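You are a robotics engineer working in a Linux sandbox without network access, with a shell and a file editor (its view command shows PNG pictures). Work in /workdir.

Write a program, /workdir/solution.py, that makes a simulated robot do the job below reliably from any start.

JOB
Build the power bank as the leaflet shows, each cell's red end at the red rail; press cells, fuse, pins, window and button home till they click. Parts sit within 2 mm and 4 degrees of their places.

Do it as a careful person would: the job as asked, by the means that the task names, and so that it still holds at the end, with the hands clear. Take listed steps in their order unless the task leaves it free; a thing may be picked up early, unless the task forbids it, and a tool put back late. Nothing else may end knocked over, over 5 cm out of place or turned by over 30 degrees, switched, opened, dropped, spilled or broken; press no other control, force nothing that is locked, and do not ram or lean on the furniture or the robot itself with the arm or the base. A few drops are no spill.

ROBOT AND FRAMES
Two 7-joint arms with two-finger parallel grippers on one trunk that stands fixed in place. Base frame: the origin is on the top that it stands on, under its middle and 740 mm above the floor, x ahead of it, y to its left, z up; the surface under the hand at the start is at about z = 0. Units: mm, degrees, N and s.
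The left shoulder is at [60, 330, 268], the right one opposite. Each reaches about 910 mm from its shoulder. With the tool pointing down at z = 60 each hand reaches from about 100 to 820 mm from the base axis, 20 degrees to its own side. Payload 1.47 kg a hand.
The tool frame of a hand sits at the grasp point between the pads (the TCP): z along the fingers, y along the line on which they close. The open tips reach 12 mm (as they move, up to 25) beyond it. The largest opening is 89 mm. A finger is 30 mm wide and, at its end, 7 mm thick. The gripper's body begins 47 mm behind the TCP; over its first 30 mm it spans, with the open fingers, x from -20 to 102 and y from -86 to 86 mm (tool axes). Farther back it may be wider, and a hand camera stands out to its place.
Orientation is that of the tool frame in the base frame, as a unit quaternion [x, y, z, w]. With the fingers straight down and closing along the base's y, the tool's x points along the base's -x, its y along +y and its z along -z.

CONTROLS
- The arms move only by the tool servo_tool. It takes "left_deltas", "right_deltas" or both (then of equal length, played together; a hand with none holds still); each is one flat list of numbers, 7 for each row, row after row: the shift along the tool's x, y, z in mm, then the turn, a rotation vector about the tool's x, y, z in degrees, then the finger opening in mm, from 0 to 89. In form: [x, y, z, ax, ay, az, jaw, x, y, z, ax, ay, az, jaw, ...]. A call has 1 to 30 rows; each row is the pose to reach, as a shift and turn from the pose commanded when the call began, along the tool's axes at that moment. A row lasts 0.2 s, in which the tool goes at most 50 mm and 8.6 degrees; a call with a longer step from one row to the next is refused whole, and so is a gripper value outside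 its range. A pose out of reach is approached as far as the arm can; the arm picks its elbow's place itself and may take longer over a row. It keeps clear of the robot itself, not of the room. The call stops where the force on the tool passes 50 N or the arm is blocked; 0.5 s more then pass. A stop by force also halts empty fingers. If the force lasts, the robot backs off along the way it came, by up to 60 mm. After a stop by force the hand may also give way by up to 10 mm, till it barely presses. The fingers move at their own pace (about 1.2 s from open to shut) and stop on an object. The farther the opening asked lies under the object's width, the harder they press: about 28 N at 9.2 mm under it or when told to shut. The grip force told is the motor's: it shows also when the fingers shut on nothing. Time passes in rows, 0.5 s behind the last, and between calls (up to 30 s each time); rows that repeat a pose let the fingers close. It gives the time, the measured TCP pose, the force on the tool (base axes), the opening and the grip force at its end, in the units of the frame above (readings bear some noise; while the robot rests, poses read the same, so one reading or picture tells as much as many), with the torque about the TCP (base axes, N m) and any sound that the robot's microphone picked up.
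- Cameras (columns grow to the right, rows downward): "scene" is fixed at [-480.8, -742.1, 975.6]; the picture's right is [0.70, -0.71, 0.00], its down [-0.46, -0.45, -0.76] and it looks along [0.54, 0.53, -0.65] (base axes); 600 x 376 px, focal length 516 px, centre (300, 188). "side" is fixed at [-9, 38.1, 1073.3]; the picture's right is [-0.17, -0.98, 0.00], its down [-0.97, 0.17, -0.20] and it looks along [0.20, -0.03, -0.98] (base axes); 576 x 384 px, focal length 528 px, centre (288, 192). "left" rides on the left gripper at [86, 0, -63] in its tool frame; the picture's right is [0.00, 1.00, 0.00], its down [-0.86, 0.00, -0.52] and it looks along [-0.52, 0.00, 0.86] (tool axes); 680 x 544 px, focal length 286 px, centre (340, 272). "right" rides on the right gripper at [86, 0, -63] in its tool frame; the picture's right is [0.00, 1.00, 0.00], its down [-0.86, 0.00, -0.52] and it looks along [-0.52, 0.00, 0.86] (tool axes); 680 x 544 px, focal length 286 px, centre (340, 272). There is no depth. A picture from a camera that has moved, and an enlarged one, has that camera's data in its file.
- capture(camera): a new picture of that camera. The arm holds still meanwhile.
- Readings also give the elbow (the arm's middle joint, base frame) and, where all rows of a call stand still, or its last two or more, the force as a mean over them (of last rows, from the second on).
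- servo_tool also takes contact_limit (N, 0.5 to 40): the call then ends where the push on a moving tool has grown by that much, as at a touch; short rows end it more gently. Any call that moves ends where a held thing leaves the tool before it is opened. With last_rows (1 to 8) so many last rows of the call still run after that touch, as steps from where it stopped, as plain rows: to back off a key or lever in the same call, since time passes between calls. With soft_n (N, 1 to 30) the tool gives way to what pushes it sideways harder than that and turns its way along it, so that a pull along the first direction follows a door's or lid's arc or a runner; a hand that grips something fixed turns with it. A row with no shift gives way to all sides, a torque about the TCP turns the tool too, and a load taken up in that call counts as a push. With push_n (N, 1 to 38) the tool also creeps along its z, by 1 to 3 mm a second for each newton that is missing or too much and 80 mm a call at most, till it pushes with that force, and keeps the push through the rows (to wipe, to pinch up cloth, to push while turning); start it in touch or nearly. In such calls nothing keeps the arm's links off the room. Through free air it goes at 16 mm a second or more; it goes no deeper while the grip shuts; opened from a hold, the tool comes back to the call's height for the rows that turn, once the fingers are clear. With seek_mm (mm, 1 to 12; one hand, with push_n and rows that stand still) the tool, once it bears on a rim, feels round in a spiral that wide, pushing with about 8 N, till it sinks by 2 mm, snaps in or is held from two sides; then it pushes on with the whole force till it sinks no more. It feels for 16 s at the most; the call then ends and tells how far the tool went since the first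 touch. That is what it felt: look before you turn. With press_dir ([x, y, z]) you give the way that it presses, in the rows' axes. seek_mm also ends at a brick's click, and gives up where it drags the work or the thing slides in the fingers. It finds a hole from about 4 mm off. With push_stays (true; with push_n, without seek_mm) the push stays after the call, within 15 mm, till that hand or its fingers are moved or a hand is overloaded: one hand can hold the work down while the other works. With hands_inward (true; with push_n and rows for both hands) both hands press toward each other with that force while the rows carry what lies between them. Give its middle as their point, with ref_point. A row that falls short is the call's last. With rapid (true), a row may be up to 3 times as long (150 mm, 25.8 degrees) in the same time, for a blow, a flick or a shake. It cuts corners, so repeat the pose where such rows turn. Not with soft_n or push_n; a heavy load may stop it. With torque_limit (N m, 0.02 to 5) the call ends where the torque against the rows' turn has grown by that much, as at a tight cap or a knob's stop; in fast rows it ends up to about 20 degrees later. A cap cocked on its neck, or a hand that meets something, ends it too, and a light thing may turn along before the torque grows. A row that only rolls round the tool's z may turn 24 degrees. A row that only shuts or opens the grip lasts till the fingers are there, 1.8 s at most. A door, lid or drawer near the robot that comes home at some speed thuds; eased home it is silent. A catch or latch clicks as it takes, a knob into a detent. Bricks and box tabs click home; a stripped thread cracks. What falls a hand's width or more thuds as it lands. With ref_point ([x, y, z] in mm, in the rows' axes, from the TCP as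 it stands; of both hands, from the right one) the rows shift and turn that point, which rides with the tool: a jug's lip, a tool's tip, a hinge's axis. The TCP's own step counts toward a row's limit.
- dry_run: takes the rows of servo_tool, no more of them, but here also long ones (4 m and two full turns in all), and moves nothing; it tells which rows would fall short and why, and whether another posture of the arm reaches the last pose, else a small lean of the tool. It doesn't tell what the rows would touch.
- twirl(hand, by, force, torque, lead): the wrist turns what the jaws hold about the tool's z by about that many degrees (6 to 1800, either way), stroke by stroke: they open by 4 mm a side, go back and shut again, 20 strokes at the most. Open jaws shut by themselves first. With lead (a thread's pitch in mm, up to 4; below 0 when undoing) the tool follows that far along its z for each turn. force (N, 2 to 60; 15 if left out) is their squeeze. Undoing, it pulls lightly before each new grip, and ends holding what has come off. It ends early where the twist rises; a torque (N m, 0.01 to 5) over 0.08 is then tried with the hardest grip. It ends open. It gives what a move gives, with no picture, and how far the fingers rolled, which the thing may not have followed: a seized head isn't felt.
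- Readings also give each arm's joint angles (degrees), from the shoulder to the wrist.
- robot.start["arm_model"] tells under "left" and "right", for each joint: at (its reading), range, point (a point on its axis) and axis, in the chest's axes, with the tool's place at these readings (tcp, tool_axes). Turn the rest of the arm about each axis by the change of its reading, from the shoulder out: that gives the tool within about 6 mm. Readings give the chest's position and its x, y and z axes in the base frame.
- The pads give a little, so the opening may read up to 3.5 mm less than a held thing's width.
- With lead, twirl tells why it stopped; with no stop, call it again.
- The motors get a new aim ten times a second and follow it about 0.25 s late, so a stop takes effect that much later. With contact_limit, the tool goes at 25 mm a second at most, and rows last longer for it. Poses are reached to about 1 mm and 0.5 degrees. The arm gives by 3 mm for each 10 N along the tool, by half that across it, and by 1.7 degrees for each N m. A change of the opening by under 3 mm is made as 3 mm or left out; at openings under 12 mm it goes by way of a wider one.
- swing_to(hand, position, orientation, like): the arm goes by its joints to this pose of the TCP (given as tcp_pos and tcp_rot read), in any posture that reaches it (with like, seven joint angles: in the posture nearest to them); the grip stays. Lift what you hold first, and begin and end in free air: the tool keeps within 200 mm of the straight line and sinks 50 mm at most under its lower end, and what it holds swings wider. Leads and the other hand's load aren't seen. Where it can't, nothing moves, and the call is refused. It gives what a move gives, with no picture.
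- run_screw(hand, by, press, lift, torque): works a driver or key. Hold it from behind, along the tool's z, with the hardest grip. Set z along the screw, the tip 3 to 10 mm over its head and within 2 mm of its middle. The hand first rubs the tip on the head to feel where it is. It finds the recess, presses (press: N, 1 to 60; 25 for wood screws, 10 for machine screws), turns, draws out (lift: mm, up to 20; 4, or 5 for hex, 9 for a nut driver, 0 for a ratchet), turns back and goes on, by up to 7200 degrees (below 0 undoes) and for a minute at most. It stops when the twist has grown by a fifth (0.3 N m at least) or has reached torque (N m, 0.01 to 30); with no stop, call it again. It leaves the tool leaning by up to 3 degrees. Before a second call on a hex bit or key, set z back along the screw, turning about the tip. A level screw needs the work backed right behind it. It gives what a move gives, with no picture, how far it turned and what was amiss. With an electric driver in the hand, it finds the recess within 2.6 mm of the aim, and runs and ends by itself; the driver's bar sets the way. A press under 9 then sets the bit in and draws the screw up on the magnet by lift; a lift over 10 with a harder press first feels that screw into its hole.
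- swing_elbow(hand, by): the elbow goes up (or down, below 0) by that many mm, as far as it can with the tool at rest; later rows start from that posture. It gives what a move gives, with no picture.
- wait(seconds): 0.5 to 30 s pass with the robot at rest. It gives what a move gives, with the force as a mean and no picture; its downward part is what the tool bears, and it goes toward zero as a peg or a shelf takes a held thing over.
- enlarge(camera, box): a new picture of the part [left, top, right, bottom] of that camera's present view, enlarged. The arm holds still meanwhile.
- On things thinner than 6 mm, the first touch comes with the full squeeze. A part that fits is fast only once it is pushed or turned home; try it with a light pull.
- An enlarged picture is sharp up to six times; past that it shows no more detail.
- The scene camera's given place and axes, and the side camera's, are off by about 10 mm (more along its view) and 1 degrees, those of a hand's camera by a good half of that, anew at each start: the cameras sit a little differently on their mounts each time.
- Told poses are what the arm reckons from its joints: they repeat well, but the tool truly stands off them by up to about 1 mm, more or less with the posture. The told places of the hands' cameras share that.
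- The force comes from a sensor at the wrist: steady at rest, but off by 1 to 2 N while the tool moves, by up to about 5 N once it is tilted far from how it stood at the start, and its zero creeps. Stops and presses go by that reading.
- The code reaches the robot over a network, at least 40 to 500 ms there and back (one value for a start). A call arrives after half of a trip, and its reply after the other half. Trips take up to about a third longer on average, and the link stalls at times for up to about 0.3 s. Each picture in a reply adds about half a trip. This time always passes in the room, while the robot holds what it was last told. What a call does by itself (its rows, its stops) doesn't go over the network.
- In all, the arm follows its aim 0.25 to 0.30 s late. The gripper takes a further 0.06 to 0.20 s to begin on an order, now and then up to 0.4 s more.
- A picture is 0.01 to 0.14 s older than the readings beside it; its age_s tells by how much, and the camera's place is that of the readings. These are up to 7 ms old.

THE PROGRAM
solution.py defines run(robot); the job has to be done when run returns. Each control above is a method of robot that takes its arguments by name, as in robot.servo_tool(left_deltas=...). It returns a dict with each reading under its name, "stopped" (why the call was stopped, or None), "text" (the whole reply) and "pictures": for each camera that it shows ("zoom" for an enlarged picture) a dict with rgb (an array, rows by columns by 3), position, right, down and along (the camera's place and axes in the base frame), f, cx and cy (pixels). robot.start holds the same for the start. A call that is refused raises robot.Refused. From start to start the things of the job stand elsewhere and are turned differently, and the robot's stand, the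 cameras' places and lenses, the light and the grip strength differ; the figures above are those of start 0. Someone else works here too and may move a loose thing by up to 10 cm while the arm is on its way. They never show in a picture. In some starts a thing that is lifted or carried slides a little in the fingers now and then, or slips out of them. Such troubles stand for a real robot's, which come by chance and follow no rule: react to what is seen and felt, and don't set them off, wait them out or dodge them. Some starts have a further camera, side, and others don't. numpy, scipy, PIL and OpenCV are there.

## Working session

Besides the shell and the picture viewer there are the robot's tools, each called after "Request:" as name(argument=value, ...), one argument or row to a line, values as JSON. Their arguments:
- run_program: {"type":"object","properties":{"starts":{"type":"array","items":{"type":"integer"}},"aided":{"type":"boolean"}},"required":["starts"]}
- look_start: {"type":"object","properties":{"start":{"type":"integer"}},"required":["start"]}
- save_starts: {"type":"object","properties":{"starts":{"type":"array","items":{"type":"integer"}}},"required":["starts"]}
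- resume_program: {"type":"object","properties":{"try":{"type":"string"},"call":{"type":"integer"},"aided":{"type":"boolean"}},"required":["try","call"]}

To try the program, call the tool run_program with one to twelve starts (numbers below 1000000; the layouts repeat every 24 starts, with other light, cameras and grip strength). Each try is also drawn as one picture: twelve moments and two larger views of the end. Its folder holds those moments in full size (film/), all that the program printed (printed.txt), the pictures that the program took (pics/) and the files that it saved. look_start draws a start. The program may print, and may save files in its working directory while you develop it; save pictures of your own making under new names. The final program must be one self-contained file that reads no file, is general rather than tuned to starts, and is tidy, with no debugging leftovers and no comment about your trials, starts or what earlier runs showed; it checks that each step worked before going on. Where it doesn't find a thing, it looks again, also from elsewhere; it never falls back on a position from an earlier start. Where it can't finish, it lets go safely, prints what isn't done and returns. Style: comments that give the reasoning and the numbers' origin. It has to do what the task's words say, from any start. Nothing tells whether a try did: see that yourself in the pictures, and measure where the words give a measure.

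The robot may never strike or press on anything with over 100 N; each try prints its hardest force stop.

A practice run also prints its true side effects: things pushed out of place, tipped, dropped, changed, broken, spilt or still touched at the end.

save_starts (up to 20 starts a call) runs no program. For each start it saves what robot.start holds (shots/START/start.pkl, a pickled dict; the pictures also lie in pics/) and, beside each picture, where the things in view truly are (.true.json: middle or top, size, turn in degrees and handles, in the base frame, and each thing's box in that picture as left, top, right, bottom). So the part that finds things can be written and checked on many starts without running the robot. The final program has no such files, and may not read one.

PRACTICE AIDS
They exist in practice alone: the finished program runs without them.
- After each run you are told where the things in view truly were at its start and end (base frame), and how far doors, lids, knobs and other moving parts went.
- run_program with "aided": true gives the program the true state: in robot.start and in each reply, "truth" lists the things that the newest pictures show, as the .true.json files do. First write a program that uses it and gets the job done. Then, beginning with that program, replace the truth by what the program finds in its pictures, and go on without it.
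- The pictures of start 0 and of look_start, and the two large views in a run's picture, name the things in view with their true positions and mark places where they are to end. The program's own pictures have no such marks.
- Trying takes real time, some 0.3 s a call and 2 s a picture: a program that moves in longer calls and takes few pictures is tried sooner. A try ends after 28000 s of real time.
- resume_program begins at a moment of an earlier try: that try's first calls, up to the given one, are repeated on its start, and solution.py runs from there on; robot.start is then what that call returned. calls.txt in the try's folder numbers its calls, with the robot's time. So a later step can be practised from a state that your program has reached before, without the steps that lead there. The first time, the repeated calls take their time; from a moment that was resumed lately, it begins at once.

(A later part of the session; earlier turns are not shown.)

```bash
cd /workdir/dev; ls -la; wc -l *.py; cat kin.py vis.py
```

```text
total 240
drwxr-xr-x 3 agent agent  4096 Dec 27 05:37 .
drwxr-xr-x 7 agent agent  4096 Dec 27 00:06 ..
-rw-r--r-- 1 agent agent 17872 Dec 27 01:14 arm.py
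-rw-r--r-- 1 agent agent  2446 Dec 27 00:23 ba.py
-rw-r--r-- 1 agent agent  1366 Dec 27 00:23 ba2.py
-rw-r--r-- 1 agent agent  2167 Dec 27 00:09 base.py
-rw-r--r-- 1 agent agent   199 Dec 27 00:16 build.py
-rw-r--r-- 1 agent agent  1549 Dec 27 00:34 case1.pkl
-rw-r--r-- 1 agent agent  2174 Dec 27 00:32 col.py
-rw-r--r-- 1 agent agent  1252 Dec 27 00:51 drift.py
-rw-r--r-- 1 agent agent   426 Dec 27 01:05 dry.py
-rw-r--r-- 1 agent agent  3098 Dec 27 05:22 dv.py
-rw-r--r-- 1 agent agent  5593 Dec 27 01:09 eye.py
-rw-r--r-- 1 agent agent  1870 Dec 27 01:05 fake.py
-rw-r--r-- 1 agent agent 10999 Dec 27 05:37 find.py
-rw-r--r-- 1 agent agent   868 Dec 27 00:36 fing1.pkl
drwxr-xr-x 2 agent agent  4096 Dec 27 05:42 found
-rw-r--r-- 1 agent agent   462 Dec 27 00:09 geo.py
-rw-r--r-- 1 agent agent  1628 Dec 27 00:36 joint1.pkl
-rw-r--r-- 1 agent agent  6846 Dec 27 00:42 kin.py
-rw-r--r-- 1 agent agent   813 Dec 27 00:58 lid.pkl
-rw-r--r-- 1 agent agent   958 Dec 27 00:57 m2.py
-rw-r--r-- 1 agent agent   769 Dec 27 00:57 m3.py
-rw-r--r-- 1 agent agent  1490 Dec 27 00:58 m4.py
-rw-r--r-- 1 agent agent   401 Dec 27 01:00 m5.py
-rw-r--r-- 1 agent agent  2396 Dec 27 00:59 m6.py
-rw-r--r-- 1 agent agent   874 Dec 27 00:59 m7.py
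-rw-r--r-- 1 agent agent  1648 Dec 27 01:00 m8.py
-rw-r--r-- 1 agent agent  1447 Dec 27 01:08 m9.py
-rw-r--r-- 1 agent agent  1604 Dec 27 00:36 m_case.py
-rw-r--r-- 1 agent agent  2546 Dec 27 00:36 m_fing.py
-rw-r--r-- 1 agent agent  1200 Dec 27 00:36 m_joint.py
-rw-r--r-- 1 agent agent  3493 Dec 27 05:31 m_parts.py
-rw-r--r-- 1 agent agent  3552 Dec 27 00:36 meas.py
-rw-r--r-- 1 agent agent   612 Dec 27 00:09 mont.py
-rw-r--r-- 1 agent agent  2293 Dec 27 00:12 ov.py
-rw-r--r-- 1 agent agent   868 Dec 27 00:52 park.py
-rw-r--r-- 1 agent agent   440 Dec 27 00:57 r2.pkl
-rw-r--r-- 1 agent agent  1795 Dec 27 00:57 r3.pkl
-rw-r--r-- 1 agent agent  5369 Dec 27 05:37 shapes.py
-rw-r--r-- 1 agent agent   699 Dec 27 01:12 t1.py
-rw-r--r-- 1 agent agent   744 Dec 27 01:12 t2.py
-rw-r--r-- 1 agent agent  1503 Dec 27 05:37 tf.py
-rw-r--r-- 1 agent agent  1019 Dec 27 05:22 util.py
-rw-r--r-- 1 agent agent 19000 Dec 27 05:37 vis.py
-rw-r--r-- 1 agent agent  1983 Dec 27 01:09 x1.py
-rw-r--r-- 1 agent agent  2113 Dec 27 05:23 x2.py
   347 arm.py
    45 ba.py
    24 ba2.py
    37 base.py
     7 build.py
    31 col.py
    21 drift.py
     8 dry.py
    51 dv.py
   111 eye.py
    26 fake.py
   192 find.py
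    11 geo.py
   158 kin.py
    22 m2.py
    11 m3.py
    24 m4.py
     6 m5.py
    37 m6.py
    15 m7.py
    20 m8.py
    25 m9.py
    24 m_case.py
    42 m_fing.py
    19 m_joint.py
    36 m_parts.py
    56 meas.py
    12 mont.py
    38 ov.py
    15 park.py
    86 shapes.py
    14 t1.py
    17 t2.py
    23 tf.py
    16 util.py
   346 vis.py
    39 x1.py
    33 x2.py
  2045 total
import numpy as np
import cv2
from scipy.spatial.transform import Rotation

EX, EY, EZ = np.eye(3)


def unit(v):
    v = np.asarray(v, float)
    return v / np.maximum(np.linalg.norm(v, axis=-1, keepdims=True), 1e-12)


def turn(axis, degrees):
    return Rotation.from_rotvec(unit(axis) * np.radians(degrees)).as_matrix()


def pose(R=None, p=(0, 0, 0)):
    T = np.eye(4)
    if R is not None:
        T[:3, :3] = R
    T[:3, 3] = p
    return T


def shift(x=0.0, y=0.0, z=0.0):
    return pose(None, (x, y, z))


def spin(axis, degrees):
    return pose(turn(axis, degrees))


def inv(T):
    return pose(T[:3, :3].T, -T[:3, :3].T @ T[:3, 3])


def apply(T, points):
    return np.asarray(points, float) @ T[:3, :3].T + T[:3, 3]


def frame(x, z, p=(0, 0, 0)):
    """The pose with that z axis and an x axis as near to x as can be."""
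    z = unit(z)
    y = unit(np.cross(z, x))
    return pose(np.column_stack([np.cross(y, z), y, z]), p)


def down(yaw=0.0, tilt=0.0):
    """Tool axes with the fingers down. At yaw 0 the camera is on the robot's side; a tilt above 0 raises it."""
    return turn(EZ, yaw) @ np.diag([-1.0, 1.0, -1.0]) @ turn(EY, tilt)


def between(A, B, share):
    """The pose that far along the straight way from A to B."""
    twist = Rotation.from_matrix(A[:3, :3].T @ B[:3, :3]).as_rotvec()
    return pose(A[:3, :3] @ Rotation.from_rotvec(twist * share).as_matrix(), A[:3, 3] + (B[:3, 3] - A[:3, 3]) * share)


def distance(A, B):
    return float(np.linalg.norm(A[:3, 3] - B[:3, 3]))


def angle_between(Ra, Rb):
    return np.degrees(np.arccos(np.clip((np.trace(Ra[:3, :3].T @ Rb[:3, :3]) - 1) / 2, -1, 1)))


class Chain:
    """One arm's kinematics from robot.start['arm_model'], for many postures at once."""

    def __init__(self, start, name):
        model = start['arm_model'][name]
        chest = np.array(start['chest position'], float)
        self.side = 1.0 if name == 'left' else -1.0
        self.at = np.array(model['at'], float)
        self.low, self.high = np.array(model['range'], float).T
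        self.points = np.array(model['point'], float) + chest
        self.axes = unit(model['axis'])
        self.tcp = np.array(model['tcp'], float) + chest
        self.tool = Rotation.from_matrix(np.array(model['tool_axes'], float).T).as_matrix()
        self.skew = np.array([np.cross(np.eye(3), a) for a in self.axes])

    def forward(self, Q):
        Q = np.atleast_2d(Q)
        angle = np.radians(Q - self.at)
        R = np.tile(np.eye(3), (len(Q), 1, 1))
        t = np.zeros((len(Q), 3))
        P, A = np.empty((2, len(Q), 7, 3))
        for i in range(7):
            P[:, i], A[:, i] = R @ self.points[i] + t, R @ self.axes[i]
            K, a = self.skew[i], angle[:, i, None, None]
            R = R @ (np.eye(3) + np.sin(a) * K + (1 - np.cos(a)) * (K @ K))
            t = P[:, i] - R @ self.points[i]
        return P, A, R @ self.tcp + t, R @ self.tool

    def pose_of(self, q):
        _, _, p, R = self.forward(q)
        return pose(R[0], p[0])

    def solve(self, T, seeds, rounds=40, margin=4.0):
        """Damped least squares from each seed; returns the postures and which of them reach T (one pose or one each)."""
        Q = np.array(np.atleast_2d(seeds), float)
        T = np.broadcast_to(T, (len(Q), 4, 4))
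        for _ in range(rounds):
            P, A, p, R = self.forward(Q)
            twist = Rotation.from_matrix(T[:, :3, :3] @ R.transpose(0, 2, 1)).as_rotvec()
            error = np.hstack([T[:, :3, 3] - p, 200 * twist])       # 200 mm weigh as much as a radian
            size = np.linalg.norm(error, axis=1)
            if size.max() < 0.3:
                break
            J = np.concatenate([np.cross(A, p[:, None] - P), 200 * A], axis=2).transpose(0, 2, 1)
            for _ in range(2):                                      # a joint at its limit is left out
                step = (J.transpose(0, 2, 1) @ np.linalg.solve(J @ J.transpose(0, 2, 1) + 60 * np.eye(6), error[..., None]))[..., 0]
                held = ((Q <= self.low + margin) & (step < 0)) | ((Q >= self.high - margin) & (step > 0))
                if not held.any():
                    break
                J = J * ~held[:, None, :]
            step = np.degrees(step)
            step *= np.minimum(1, 25 / np.maximum(np.abs(step).max(axis=1, keepdims=True), 1e-9))
            Q = np.clip(Q + step, self.low + margin, self.high - margin)
        return Q, size < 1.0

    def spheres(self, Q, gap=89.0, load=()):
        """Centres (postures, spheres, 3) and radii of spheres that cover the arm and its load, and each one's link."""
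        P, A, p, R = self.forward(Q)
        shoulder, elbow, wrist, flange = P[:, 1], P[:, 3], P[:, 4], P[:, 6]
        up = unit(P[:, 2] - shoulder)
        fore = A[:, 4] * np.sign(np.sum(A[:, 4] * (wrist - elbow), axis=1, keepdims=True))
        knee = wrist - 342.5 * fore
        s2, s4, s6 = -self.side * A[:, 1], self.side * A[:, 3], self.side * A[:, 5]
        x, y, z = R[:, :, 0], R[:, :, 1], R[:, :, 2]
        wide = 22 + gap / 2
        links = [(0, shoulder * (1, 1, 0.1), shoulder, 52, 6),
                 (1, shoulder + 50 * s2, shoulder + 100 * s2, 50, 2),
                 (1, shoulder + 100 * s2 + 45 * up, shoulder + 90 * s2 + 100 * up, 52, 2),
                 (2, shoulder + 45 * s2 + 130 * up, shoulder + 160 * up, 48, 2),
                 (2, shoulder + 210 * up, P[:, 2], 47, 3),
                 (3, elbow, elbow + 90 * s4, 45, 3),
                 (3, (elbow + knee) / 2 + 90 * s4 + 25 * fore, knee + 85 * s4 + 85 * fore, 45, 3),
                 (4, knee + 40 * s4 + 105 * fore, knee + 115 * fore, 46, 2),
                 (4, knee + 150 * fore, knee + 190 * fore, 44, 2),
                 (5, wrist + 45 * s6 - 115 * fore, wrist + 85 * s6 - 60 * fore, 32, 2),
                 (5, wrist + 75 * s6, wrist - 10 * s6, 43, 3),
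                 (6, (wrist + flange) / 2 - 50 * z, flange - 125 * z, 44, 2),
                 (6, flange - 85 * z, flange, 43, 3),
                 (7, p - 115 * z, p - 90 * z, 42, 2),
                 (7, p - 100 * z - 35 * x, p - 100 * z + 55 * x, 24, 2),
                 (7, p - 63 * z + 86 * x, p - 63 * z + 86 * x, 24, 1),
                 (7, p - 55 * z - wide * y, p - 55 * z + wide * y, 24, 3),
                 (8, p - 20 * z - (wide - 10) * y, p - 20 * z + (wide - 10) * y, 22, 2),
                 (8, p + 8 * z - (wide - 18) * y, p + 8 * z + (wide - 18) * y, 17, 2)]
        links += [(8, p + R @ centre, p + R @ centre, radius, 1) for centre, radius in load]
        centres, radii, link = [], [], []
        for k, a, b, r, n in links:
            for t in np.linspace(0, 1, n):
                centres.append(a + (b - a) * t)
                radii.append(r)
                link.append(k)
        return np.stack(centres, axis=1), np.array(radii, float), np.array(link)
#IMPORTS
from kin import *
#END
from scipy.spatial import ConvexHull


class Solid:
    """A convex piece of a thing, with its colour. Only pieces with a colour lend their outline to a fit."""

    def __init__(self, points, colour=None, weight=1.0):
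        hull = ConvexHull(points)
        self.points, self.colour, self.weight = hull.points[hull.vertices], colour, weight
        _, first, face = np.unique(np.round(hull.equations, 4) + 0.0, axis=0, return_index=True, return_inverse=True)
        self.planes, face = hull.equations[first], face.ravel()
        edges = [(*np.delete(hull.simplices[i], k), face[i], face[j]) for i, around in enumerate(hull.neighbors)
                 for k, j in enumerate(around) if face[i] < face[j]]
        edges = np.array(edges)
        self.ends, self.sides = hull.points[edges[:, :2]], edges[:, 2:]
        self.middle = (self.points.min(0) + self.points.max(0)) / 2
        self.radius = np.linalg.norm(self.points - self.middle, axis=1).max()

    def outline(self, eye, spacing):
        """Points on the outline as seen from the eye, and the edges' directions there."""
        facing = self.planes[:, :3] @ eye + self.planes[:, 3] > 0
        ends = self.ends[facing[self.sides[:, 0]] != facing[self.sides[:, 1]]]
        way = ends[:, 1] - ends[:, 0]
        reach = np.cumsum(np.linalg.norm(way, axis=1))
        if not len(reach):
            return np.empty((2, 0, 3))
        n = int(np.clip(reach[-1] / spacing, 12, 160))
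        at = (np.arange(n) + 0.5) * reach[-1] / n
        k = np.searchsorted(reach, at)
        along = unit(way[k])
        return ends[k, 1] - along * (reach[k] - at)[:, None], along

    def entry(self, eye, rays):
        """How far along each ray (in its lengths) it enters this piece; inf where it passes by."""
        rate = rays @ self.planes[:, :3].T
        at = -(self.planes[:, :3] @ eye + self.planes[:, 3]) / np.where(np.abs(rate) < 1e-9, 1e-9, rate)
        enter, leave = np.where(rate < -1e-9, at, 0).max(axis=1), np.where(rate >= -1e-9, at, np.inf).min(axis=1)
        return np.where(enter < leave, enter, np.inf)


def box(x, y, z, colour=None, bevel=0.0, corner=0.0, weight=1.0):
    """A box between these bounds; bevel cuts all its edges, corner rounds the upright ones."""
    middle, half = np.mean([x, y, z], axis=1), np.abs(np.diff([x, y, z])[:, 0]) / 2
    signs = np.array([(a, b, c) for a in (-1, 1) for b in (-1, 1) for c in (-1, 1)])
    if corner:
        cuts = [(corner - (corner - b) * np.cos(a), corner - (corner - b) * np.sin(a), bevel - b)
                for a in np.linspace(0, np.pi / 2, 4) for b in {0.0, bevel}]
    else:
        cuts = bevel * (1 - np.eye(3))
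    return Solid(np.vstack([middle + signs * (half - cut) for cut in cuts]), colour, weight)


def rod(radius, z, colour=None, bevels=(0, 0), at=(0, 0), weight=1.0):
    """An upright cylinder, with these bevels at its foot and its top."""
    a = np.arange(24) * np.pi / 12
    ring = np.column_stack([np.cos(a), np.sin(a)]) * 1.004          # the polygon's mean radius is then the circle's
    levels = {(radius - bevels[0], z[0]), (radius, z[0] + bevels[0]), (radius, z[1] - bevels[1]), (radius - bevels[1], z[1])}
    return Solid(np.vstack([np.column_stack([at + r * ring, np.full(24, h)]) for r, h in levels]), colour, weight)


def band(value, low, high, soft):
    return np.clip(np.minimum(value - low, high - value) / soft + 0.5, 0, 1)


# Hue (degrees), saturation and brightness of each colour; the bounds lie midway between the things' own colours.
COLOURS = {'red': ((-20, 13), (0.5, 2), (0.1, 2)), 'orange': ((14, 32), (0.52, 2), (0.12, 2)),
           'yellow': ((34, 64), (0.5, 2), (0.2, 2)), 'green': ((138, 175), (0.46, 2), (0.12, 2)),
           'pcb': ((95, 165), (0.33, 2), (0.06, 0.5)), 'blue': ((188, 228), (0.16, 2), (0.22, 2)),
           'white': ((-99, 400), (-1, 0.27), (0.36, 2)), 'grey': ((-99, 400), (-1, 0.22), (-1, 0.52)),
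           'black': ((-99, 400), (-1, 2), (-1, 0.24)), 'metal': ((-99, 400), (-1, 0.25), (0.25, 2))}


class Picture:
    """A picture with the true pose of its camera (x right, y down, z along the view) and what hides things in it."""

    def __init__(self, shot, camera, screens=()):
        self.rgb = shot['rgb']
        self.f, self.centre = shot['f'], np.array([shot['cx'], shot['cy']]) - 0.5     # pixel (0, 0) has its middle at 0.5
        self.T, self.screens = camera, list(screens)
        self.size = np.array(self.rgb.shape[1::-1])
        # the square root evens out the edges in the shade and those in the light; whole numbers save memory
        self.smooth = cv2.GaussianBlur((np.sqrt(np.arange(256) / 255 + 0.01) * 65000).astype(np.uint16)[self.rgb], (0, 0), 0.7)
        self.maps = {}

    def like(self, colour):
        """How like that colour each pixel is, from 0 to 255."""
        if colour not in self.maps:
            planes = cv2.split(cv2.cvtColor(cv2.GaussianBlur(self.rgb, (0, 0), 0.6), cv2.COLOR_RGB2HSV_FULL))
            level = np.arange(256) / 256
            scales = ((level * 360 + 30) % 360 - 30, level, level)
            like = np.full(self.rgb.shape[:2], 255, np.uint8) if colour != 'white' else 255 - self.like('blue')    # trays in the glare
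            for plane, scale, bounds, soft in zip(planes, scales, COLOURS[colour], (5, 0.1, 0.1)):
                like = cv2.multiply(like, cv2.LUT(plane, (255 * band(scale, *bounds, soft)).astype(np.uint8)), scale=1 / 255)
            self.maps[colour] = like
        return self.maps[colour]

    @property
    def eye(self):
        return self.T[:3, 3]

    def project(self, points):
        c = apply(inv(self.T), points)
        return self.centre + self.f * c[..., :2] / np.maximum(c[..., 2:], 1.0)

    def rays(self, pixels):
        d = (np.asarray(pixels, float) - self.centre) / self.f
        return np.concatenate([d, np.ones(d.shape[:-1] + (1,))], axis=-1) @ self.T[:3, :3].T

    def on_level(self, pixels, z):
        d = self.rays(pixels)
        return self.eye + d * ((z - self.eye[2]) / np.minimum(d[..., 2], -1e-6))[..., None]

    def inside(self, pixels, margin=0.0):
        return np.all((pixels >= margin) & (pixels <= self.size - 1 - margin), axis=-1)

    def scale(self, point):
        """Pixels for a mm at this point."""
        return self.f / max(apply(inv(self.T), point)[2], 1.0)


def sample(image, pixels):
    """The image's values at these pixels, from 0 to 1."""
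    values = cv2.remap(image, pixels.astype(np.float32), None, cv2.INTER_LINEAR, borderMode=cv2.BORDER_REPLICATE)
    return values * np.float32(1 / np.iinfo(image.dtype).max)


def depth_to(things, eye, rays):
    """How far along each ray the nearest of these (solids, pose) lies."""
    t, ways = np.full(len(rays), np.inf), unit(rays)
    for solids, T in things:
        local_eye, local = apply(inv(T), eye), rays @ T[:3, :3]
        offsets = apply(T, [s.middle for s in solids]) - eye
        misses = (offsets ** 2).sum(axis=1)[:, None] - (offsets @ ways.T) ** 2
        near = misses < np.array([[s.radius ** 2] for s in solids])
        for k in np.nonzero(near.any(axis=1))[0]:
            t[near[k]] = np.minimum(t[near[k]], solids[k].entry(local_eye, local[near[k]]))
    return t


def visible_outline(pic, solids, T, spacing, screens=()):
    """The outline points of a thing at pose T that the picture can show: their places, pixels, outward normals, pieces."""
    eye = apply(inv(T), pic.eye)
    found = [(*s.outline(eye, spacing), k) for k, s in enumerate(solids) if s.colour]
    points, along = (np.vstack([f[i] for f in found]) for i in (0, 1))
    piece = np.concatenate([np.full(len(f[0]), f[2]) for f in found])
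    outward = unit(np.cross(along, points - eye))
    outward *= np.sign(np.einsum('ij,ij->i', outward, points - np.array([s.middle for s in solids])[piece]))[:, None]
    world = apply(T, points)
    pixels = pic.project(world)
    normals = pic.project(apply(T, points + 0.1 * along)) - pixels
    normals = unit(normals[:, ::-1] * (1, -1))
    normals *= np.sign(np.einsum('ij,ij->i', normals, pic.project(apply(T, points + 0.1 * outward)) - pixels))[:, None]
    seen = pic.inside(pixels, 3)
    # a ray that passes just outside the outline must get that far; other things must leave room to both sides
    rays = apply(T, points + 0.15 * outward)[seen] - pic.eye
    reach = 1 - 0.6 / np.linalg.norm(rays, axis=1)
    clear = depth_to([(solids, T)], pic.eye, rays) > reach
    others = [*pic.screens, *screens]
    if others:
        rays = np.vstack([apply(T, points + side * outward)[seen] for side in (-0.7, 0.7)]) - pic.eye
        clear &= (depth_to(others, pic.eye, rays) > 1 - 1.5 / np.linalg.norm(rays, axis=1)).reshape(2, -1).all(axis=0)
    seen[seen] = clear
    return world[seen], pixels[seen], normals[seen], piece[seen]


def find_edges(pic, pixels, normals, reach, inner=None):
    """The best edge along each normal within reach pixels: its offset and its strength.
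    inner(pixels) tells how like the piece's own colour the picture is there."""
    n = int(np.ceil(reach)) + 3
    t = np.arange(-n, n + 1.0)
    line = pixels[:, None] + t[None, :, None] * normals[:, None]
    sideways = normals[:, None, ::-1] * (1, -1)
    profile = sum(sample(pic.smooth, line + k * sideways) for k in (-1.2, 0, 1.2)) / 3
    step = np.zeros(line.shape[:2])
    step[:, 1:-1] = np.linalg.norm(profile[:, 2:] - profile[:, :-2], axis=2)
    merit = np.minimum(step, 0.12) + 0.15 * step
    if inner is not None:
        like = np.pad(inner(line), ((0, 0), (4, 4)), mode='edge')
        before = sum(like[:, k:k + len(t)] for k in (0, 1, 2)) / 3
        after = sum(like[:, k:k + len(t)] for k in (6, 7, 8)) / 3
        merit = merit * (0.1 + before) * (1.3 - after)
    merit *= np.exp(-0.5 * (t / reach) ** 2)
    merit[:, 1:-1] *= (step[:, 1:-1] >= step[:, 2:]) & (step[:, 1:-1] >= step[:, :-2])
    best = np.argmax(merit[:, 2:-2], axis=1) + 2
    rows = np.arange(len(best))
    a, b, c = (step[rows, best + k] for k in (-1, 0, 1))
    offset = t[best] + np.clip(0.5 * (a - c) / np.minimum(a - 2 * b + c, -1e-6), -0.5, 0.5)
    return offset, np.where(merit[rows, best] > 0, b, 0.0)


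def moved(T, change):
    """The pose T shifted by change[:3] and turned about its own origin by the rotation vector change[3:], in base axes."""
    return pose(Rotation.from_rotvec(change[3:]).as_matrix() @ T[:3, :3], T[:3, 3] + change[:3])


def edge_rows(pic, world, normals, origin):
    """How each outline point moves along its normal, in pixels, as the thing shifts and turns about the origin."""
    c = apply(inv(pic.T), world)
    g = np.column_stack([normals, -np.einsum('ij,ij->i', normals, c[:, :2]) / c[:, 2]]) * pic.f / c[:, 2:]
    g = g @ pic.T[:3, :3].T
    return np.hstack([g, np.cross(world - origin, g)])


def edge_terms(pic, solids, T, reach, screens=()):
    """Edges near the thing's outline (reach in mm): their rows and offsets in mm, their weights and their pieces."""
    scale = pic.scale(T[:3, 3])
    world, pixels, normals, piece = visible_outline(pic, solids, T, max(0.7, 2.5 / scale), screens)
    offset, strength = np.zeros((2, len(piece)))
    colours = np.array([s.colour or '' for s in solids])[piece]
    for colour in set(colours):
        these = colours == colour
        inner = (lambda line: sample(pic.like(colour), line)) if colour in COLOURS else None
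        offset[these], strength[these] = find_edges(pic, pixels[these], normals[these], max(reach * scale, 1.5), inner)
    weight = np.array([s.weight for s in solids])[piece] * np.clip((strength - 0.015) / 0.06, 0, 1)
    return edge_rows(pic, world, normals, T[:3, 3]) / scale, offset / scale, weight, piece


def stiffness(shifts, turns, axes=np.eye(3)):
    """The information in knowing a pose to within these mm and degrees, along these axes."""
    A = np.kron(np.eye(2), axes[:3, :3])
    return A @ np.diag(1 / np.r_[np.broadcast_to(shifts, 3), np.radians(np.broadcast_to(turns, 3))] ** 2) @ A.T


def offset_of(T, start):
    return np.r_[T[:3, 3] - start[:3, 3], Rotation.from_matrix(T[:3, :3] @ start[:3, :3].T).as_rotvec()]


VIEW_ERROR = stiffness(0.3, 0.05)                                   # how well the arm knows where its camera is


def solve_edges(terms, prior, drift, slack, tolerance):
    """One robust step for the unknowns and for each view's own error. terms: for each view its rows for the unknowns,
    its rows for its own error, offsets and weights. drift: how far the unknowns are from their prior's middle."""
    step, own = np.zeros(len(prior)), np.zeros_like(slack)
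    for width in (2 * tolerance, tolerance, tolerance):
        H, g, kept = prior.copy(), -prior @ drift, []
        for (A, B, offset, weight), before, now in zip(terms, slack, own):
            w = weight / (1 + ((offset - A @ step - B @ now) / width) ** 2) ** 2 / 0.5 ** 2     # 0.5 mm: neighbours err alike
            Aw, Bw = A.T * w, B.T * w
            spread = np.linalg.inv(Bw @ B + VIEW_ERROR)
            pull, link = Bw @ offset - VIEW_ERROR @ before, Aw @ B
            H += Aw @ A - link @ spread @ link.T
            g += Aw @ offset - link @ spread @ pull
            kept.append((spread, pull, link))
        step = np.linalg.solve(H, g)
        own = np.array([spread @ (pull - link.T @ step) for spread, pull, link in kept])
    return step, own


def fit(solids, T, pics, prior, reaches=(3, 2, 1.2, 0.8, 0.8), screens=(), middle=None):
    """The pose near T at which the thing's outline lies on edges in all the pictures, as the arm reckons it from where it
    took the last one, and the share of the outline that does."""
    middle = T if middle is None else middle
    slack = np.zeros((len(pics), 6))
    for reach in reaches:
        found = [edge_terms(pic, solids, moved(T, d), reach, screens) for pic, d in zip(pics, slack)]
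        step, own = solve_edges([(A, A, offset, w) for A, offset, w, _ in found], prior, offset_of(T, middle), slack, reach / 2)
        T, slack = moved(T, step), slack + own
    hits, count = 0.0, 1e-9
    for pic, (A, offset, w, piece), d in zip(pics, found, own):
        hits += np.sum(w * (np.abs(offset - A @ (step + d)) < 0.25 + 0.6 / pic.scale(T[:3, 3])))
        count += sum(solids[k].weight for k in piece)
    return moved(T, slack[-1]), hits / count


def lattice(radius, step, heights=(0,)):
    """Shifts on a level grid, at each of these heights."""
    line = np.arange(-int(radius / step), int(radius / step) + 1) * step
    return np.array([(x, y, z) for x in line for y in line for z in heights], float)


def agreement(pics, solids, T, shifts=np.zeros((1, 3)), blur=1.0, screens=()):
    """For each shift of the thing, how well its outline agrees with the pictures, from 0 to 1: blur mm inside it
    there should be the piece's colour, and as far outside something else."""
    total, count = np.zeros(len(shifts)), 10.0
    spacing = max(1.5 * blur, sum(s.radius for s in solids if s.colour) / 60)
    for pic in pics:
        world, _, normals, piece = visible_outline(pic, solids, T, spacing, screens)
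        colours = np.array([s.colour or '' for s in solids])[piece]
        weight = np.array([s.weight for s in solids])[piece]
        for colour in sorted(set(colours)):
            these = colours == colour
            c = (apply(inv(pic.T), world[these])[:, None] + shifts @ pic.T[:3, :3]).astype(np.float32)
            at = c[..., :2] * (np.float32(pic.f) / c[..., 2:]) + pic.centre.astype(np.float32)
            side = (normals[these, None] * max(blur * pic.scale(T[:3, 3]), 1.3)).astype(np.float32)
            value = np.clip((np.linalg.norm(sample(pic.smooth, at - side) - sample(pic.smooth, at + side), axis=2) - 0.02) / 0.08, 0, 1)
            if colour in COLOURS:
                value *= (0.2 + 0.8 * sample(pic.like(colour), at - side)) * (1 - 0.4 * sample(pic.like(colour), at + side))
            total += weight[these] @ (value * pic.inside(at))
        count += weight.sum()
    return total / count


def match(solids, poses, pics, shifts, blur=1.0, screens=()):
    """Each of the poses with the shift that suits it best, as (agreement, pose), the best first."""
    found = []
    for T in poses:
        scores = agreement(pics, solids, T, shifts, blur, screens)
        found.append((scores.max(), shift(*shifts[scores.argmax()]) @ T))
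    return sorted(found, key=lambda f: -f[0])


def uncovered(pic, things, margin=2.5):
    """1 where the picture shows none of these things and none of its own screens, else 0."""
    mask = np.ones(pic.rgb.shape[:2], np.uint8)
    for solids, T in (*things, *pic.screens):
        for solid in solids:
            points = apply(T, solid.points)
            if apply(inv(pic.T), points)[:, 2].min() > 5:
                hull = cv2.convexHull(np.clip(pic.project(points), -1e4, 1e4).round().astype(np.int32))
                cv2.fillConvexPoly(mask, hull, 0)
                cv2.polylines(mask, [hull], True, 0, int(2 * margin * pic.f / pic.eye[2]) + 1)
    return mask


TABLE_X, TABLE_Y = np.arange(20, 520, dtype=np.float32), np.arange(-480, 500, dtype=np.float32)    # where parts may be


def from_above(pic, image, z):
    """The image as a map of the table at height z, a pixel for each mm; 0 where it shows nothing."""
    lens = np.array([[pic.f, 0, pic.centre[0]], [0, pic.f, pic.centre[1]], [0, 0, 1]])
    H = lens @ pic.T[:3, :3].T @ np.column_stack([EX, EY, (TABLE_X[0], TABLE_Y[0], z) - pic.eye])
    ahead = H[2, 0] * (TABLE_X - TABLE_X[0]) + H[2, 1] * (TABLE_Y - TABLE_Y[0])[:, None] + H[2, 2] > 0
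    return ahead * cv2.warpPerspective(image, H, (len(TABLE_X), len(TABLE_Y)), flags=cv2.INTER_LINEAR | cv2.WARP_INVERSE_MAP)


def patches(pics, colour, z, known=(), thin=1):
    """The patches of a colour that the known things don't explain, as if they lay at height z: each one's middle,
    length and direction in degrees. What is thinner than thin mm is left out. The pictures are taken together, as the
    fingers hide a part of each, and then one by one, as glare bleaches colours in some."""
    votes, found = [], []
    for pic in pics:
        x, y, height = pic.eye.astype(np.float32)
        steep = 1 / (1 + ((TABLE_X - x) ** 2 + (TABLE_Y[:, None] - y) ** 2) / height ** 2) ** 3
        like = from_above(pic, pic.like(colour) * uncovered(pic, known), z)
        votes.append(steep * from_above(pic, uncovered(pic, ()), z) * (like - np.float32(115)))
    for vote in (sum(votes), *votes):
        mask = cv2.morphologyEx((vote > 0).astype(np.uint8), cv2.MORPH_OPEN, cv2.getStructuringElement(cv2.MORPH_ELLIPSE, (thin, thin)))
        for contour in cv2.findContours(mask, cv2.RETR_LIST, cv2.CHAIN_APPROX_SIMPLE)[0]:
            if cv2.contourArea(contour, True) < 0:                  # an outer border, not that of a hole
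                (x, y), size, angle = cv2.minAreaRect(contour)
                found.append((np.array([TABLE_X[0] + x, TABLE_Y[0] + y, z], float), max(size) + 1, angle + 90 * (size[1] > size[0])))
    return found
```

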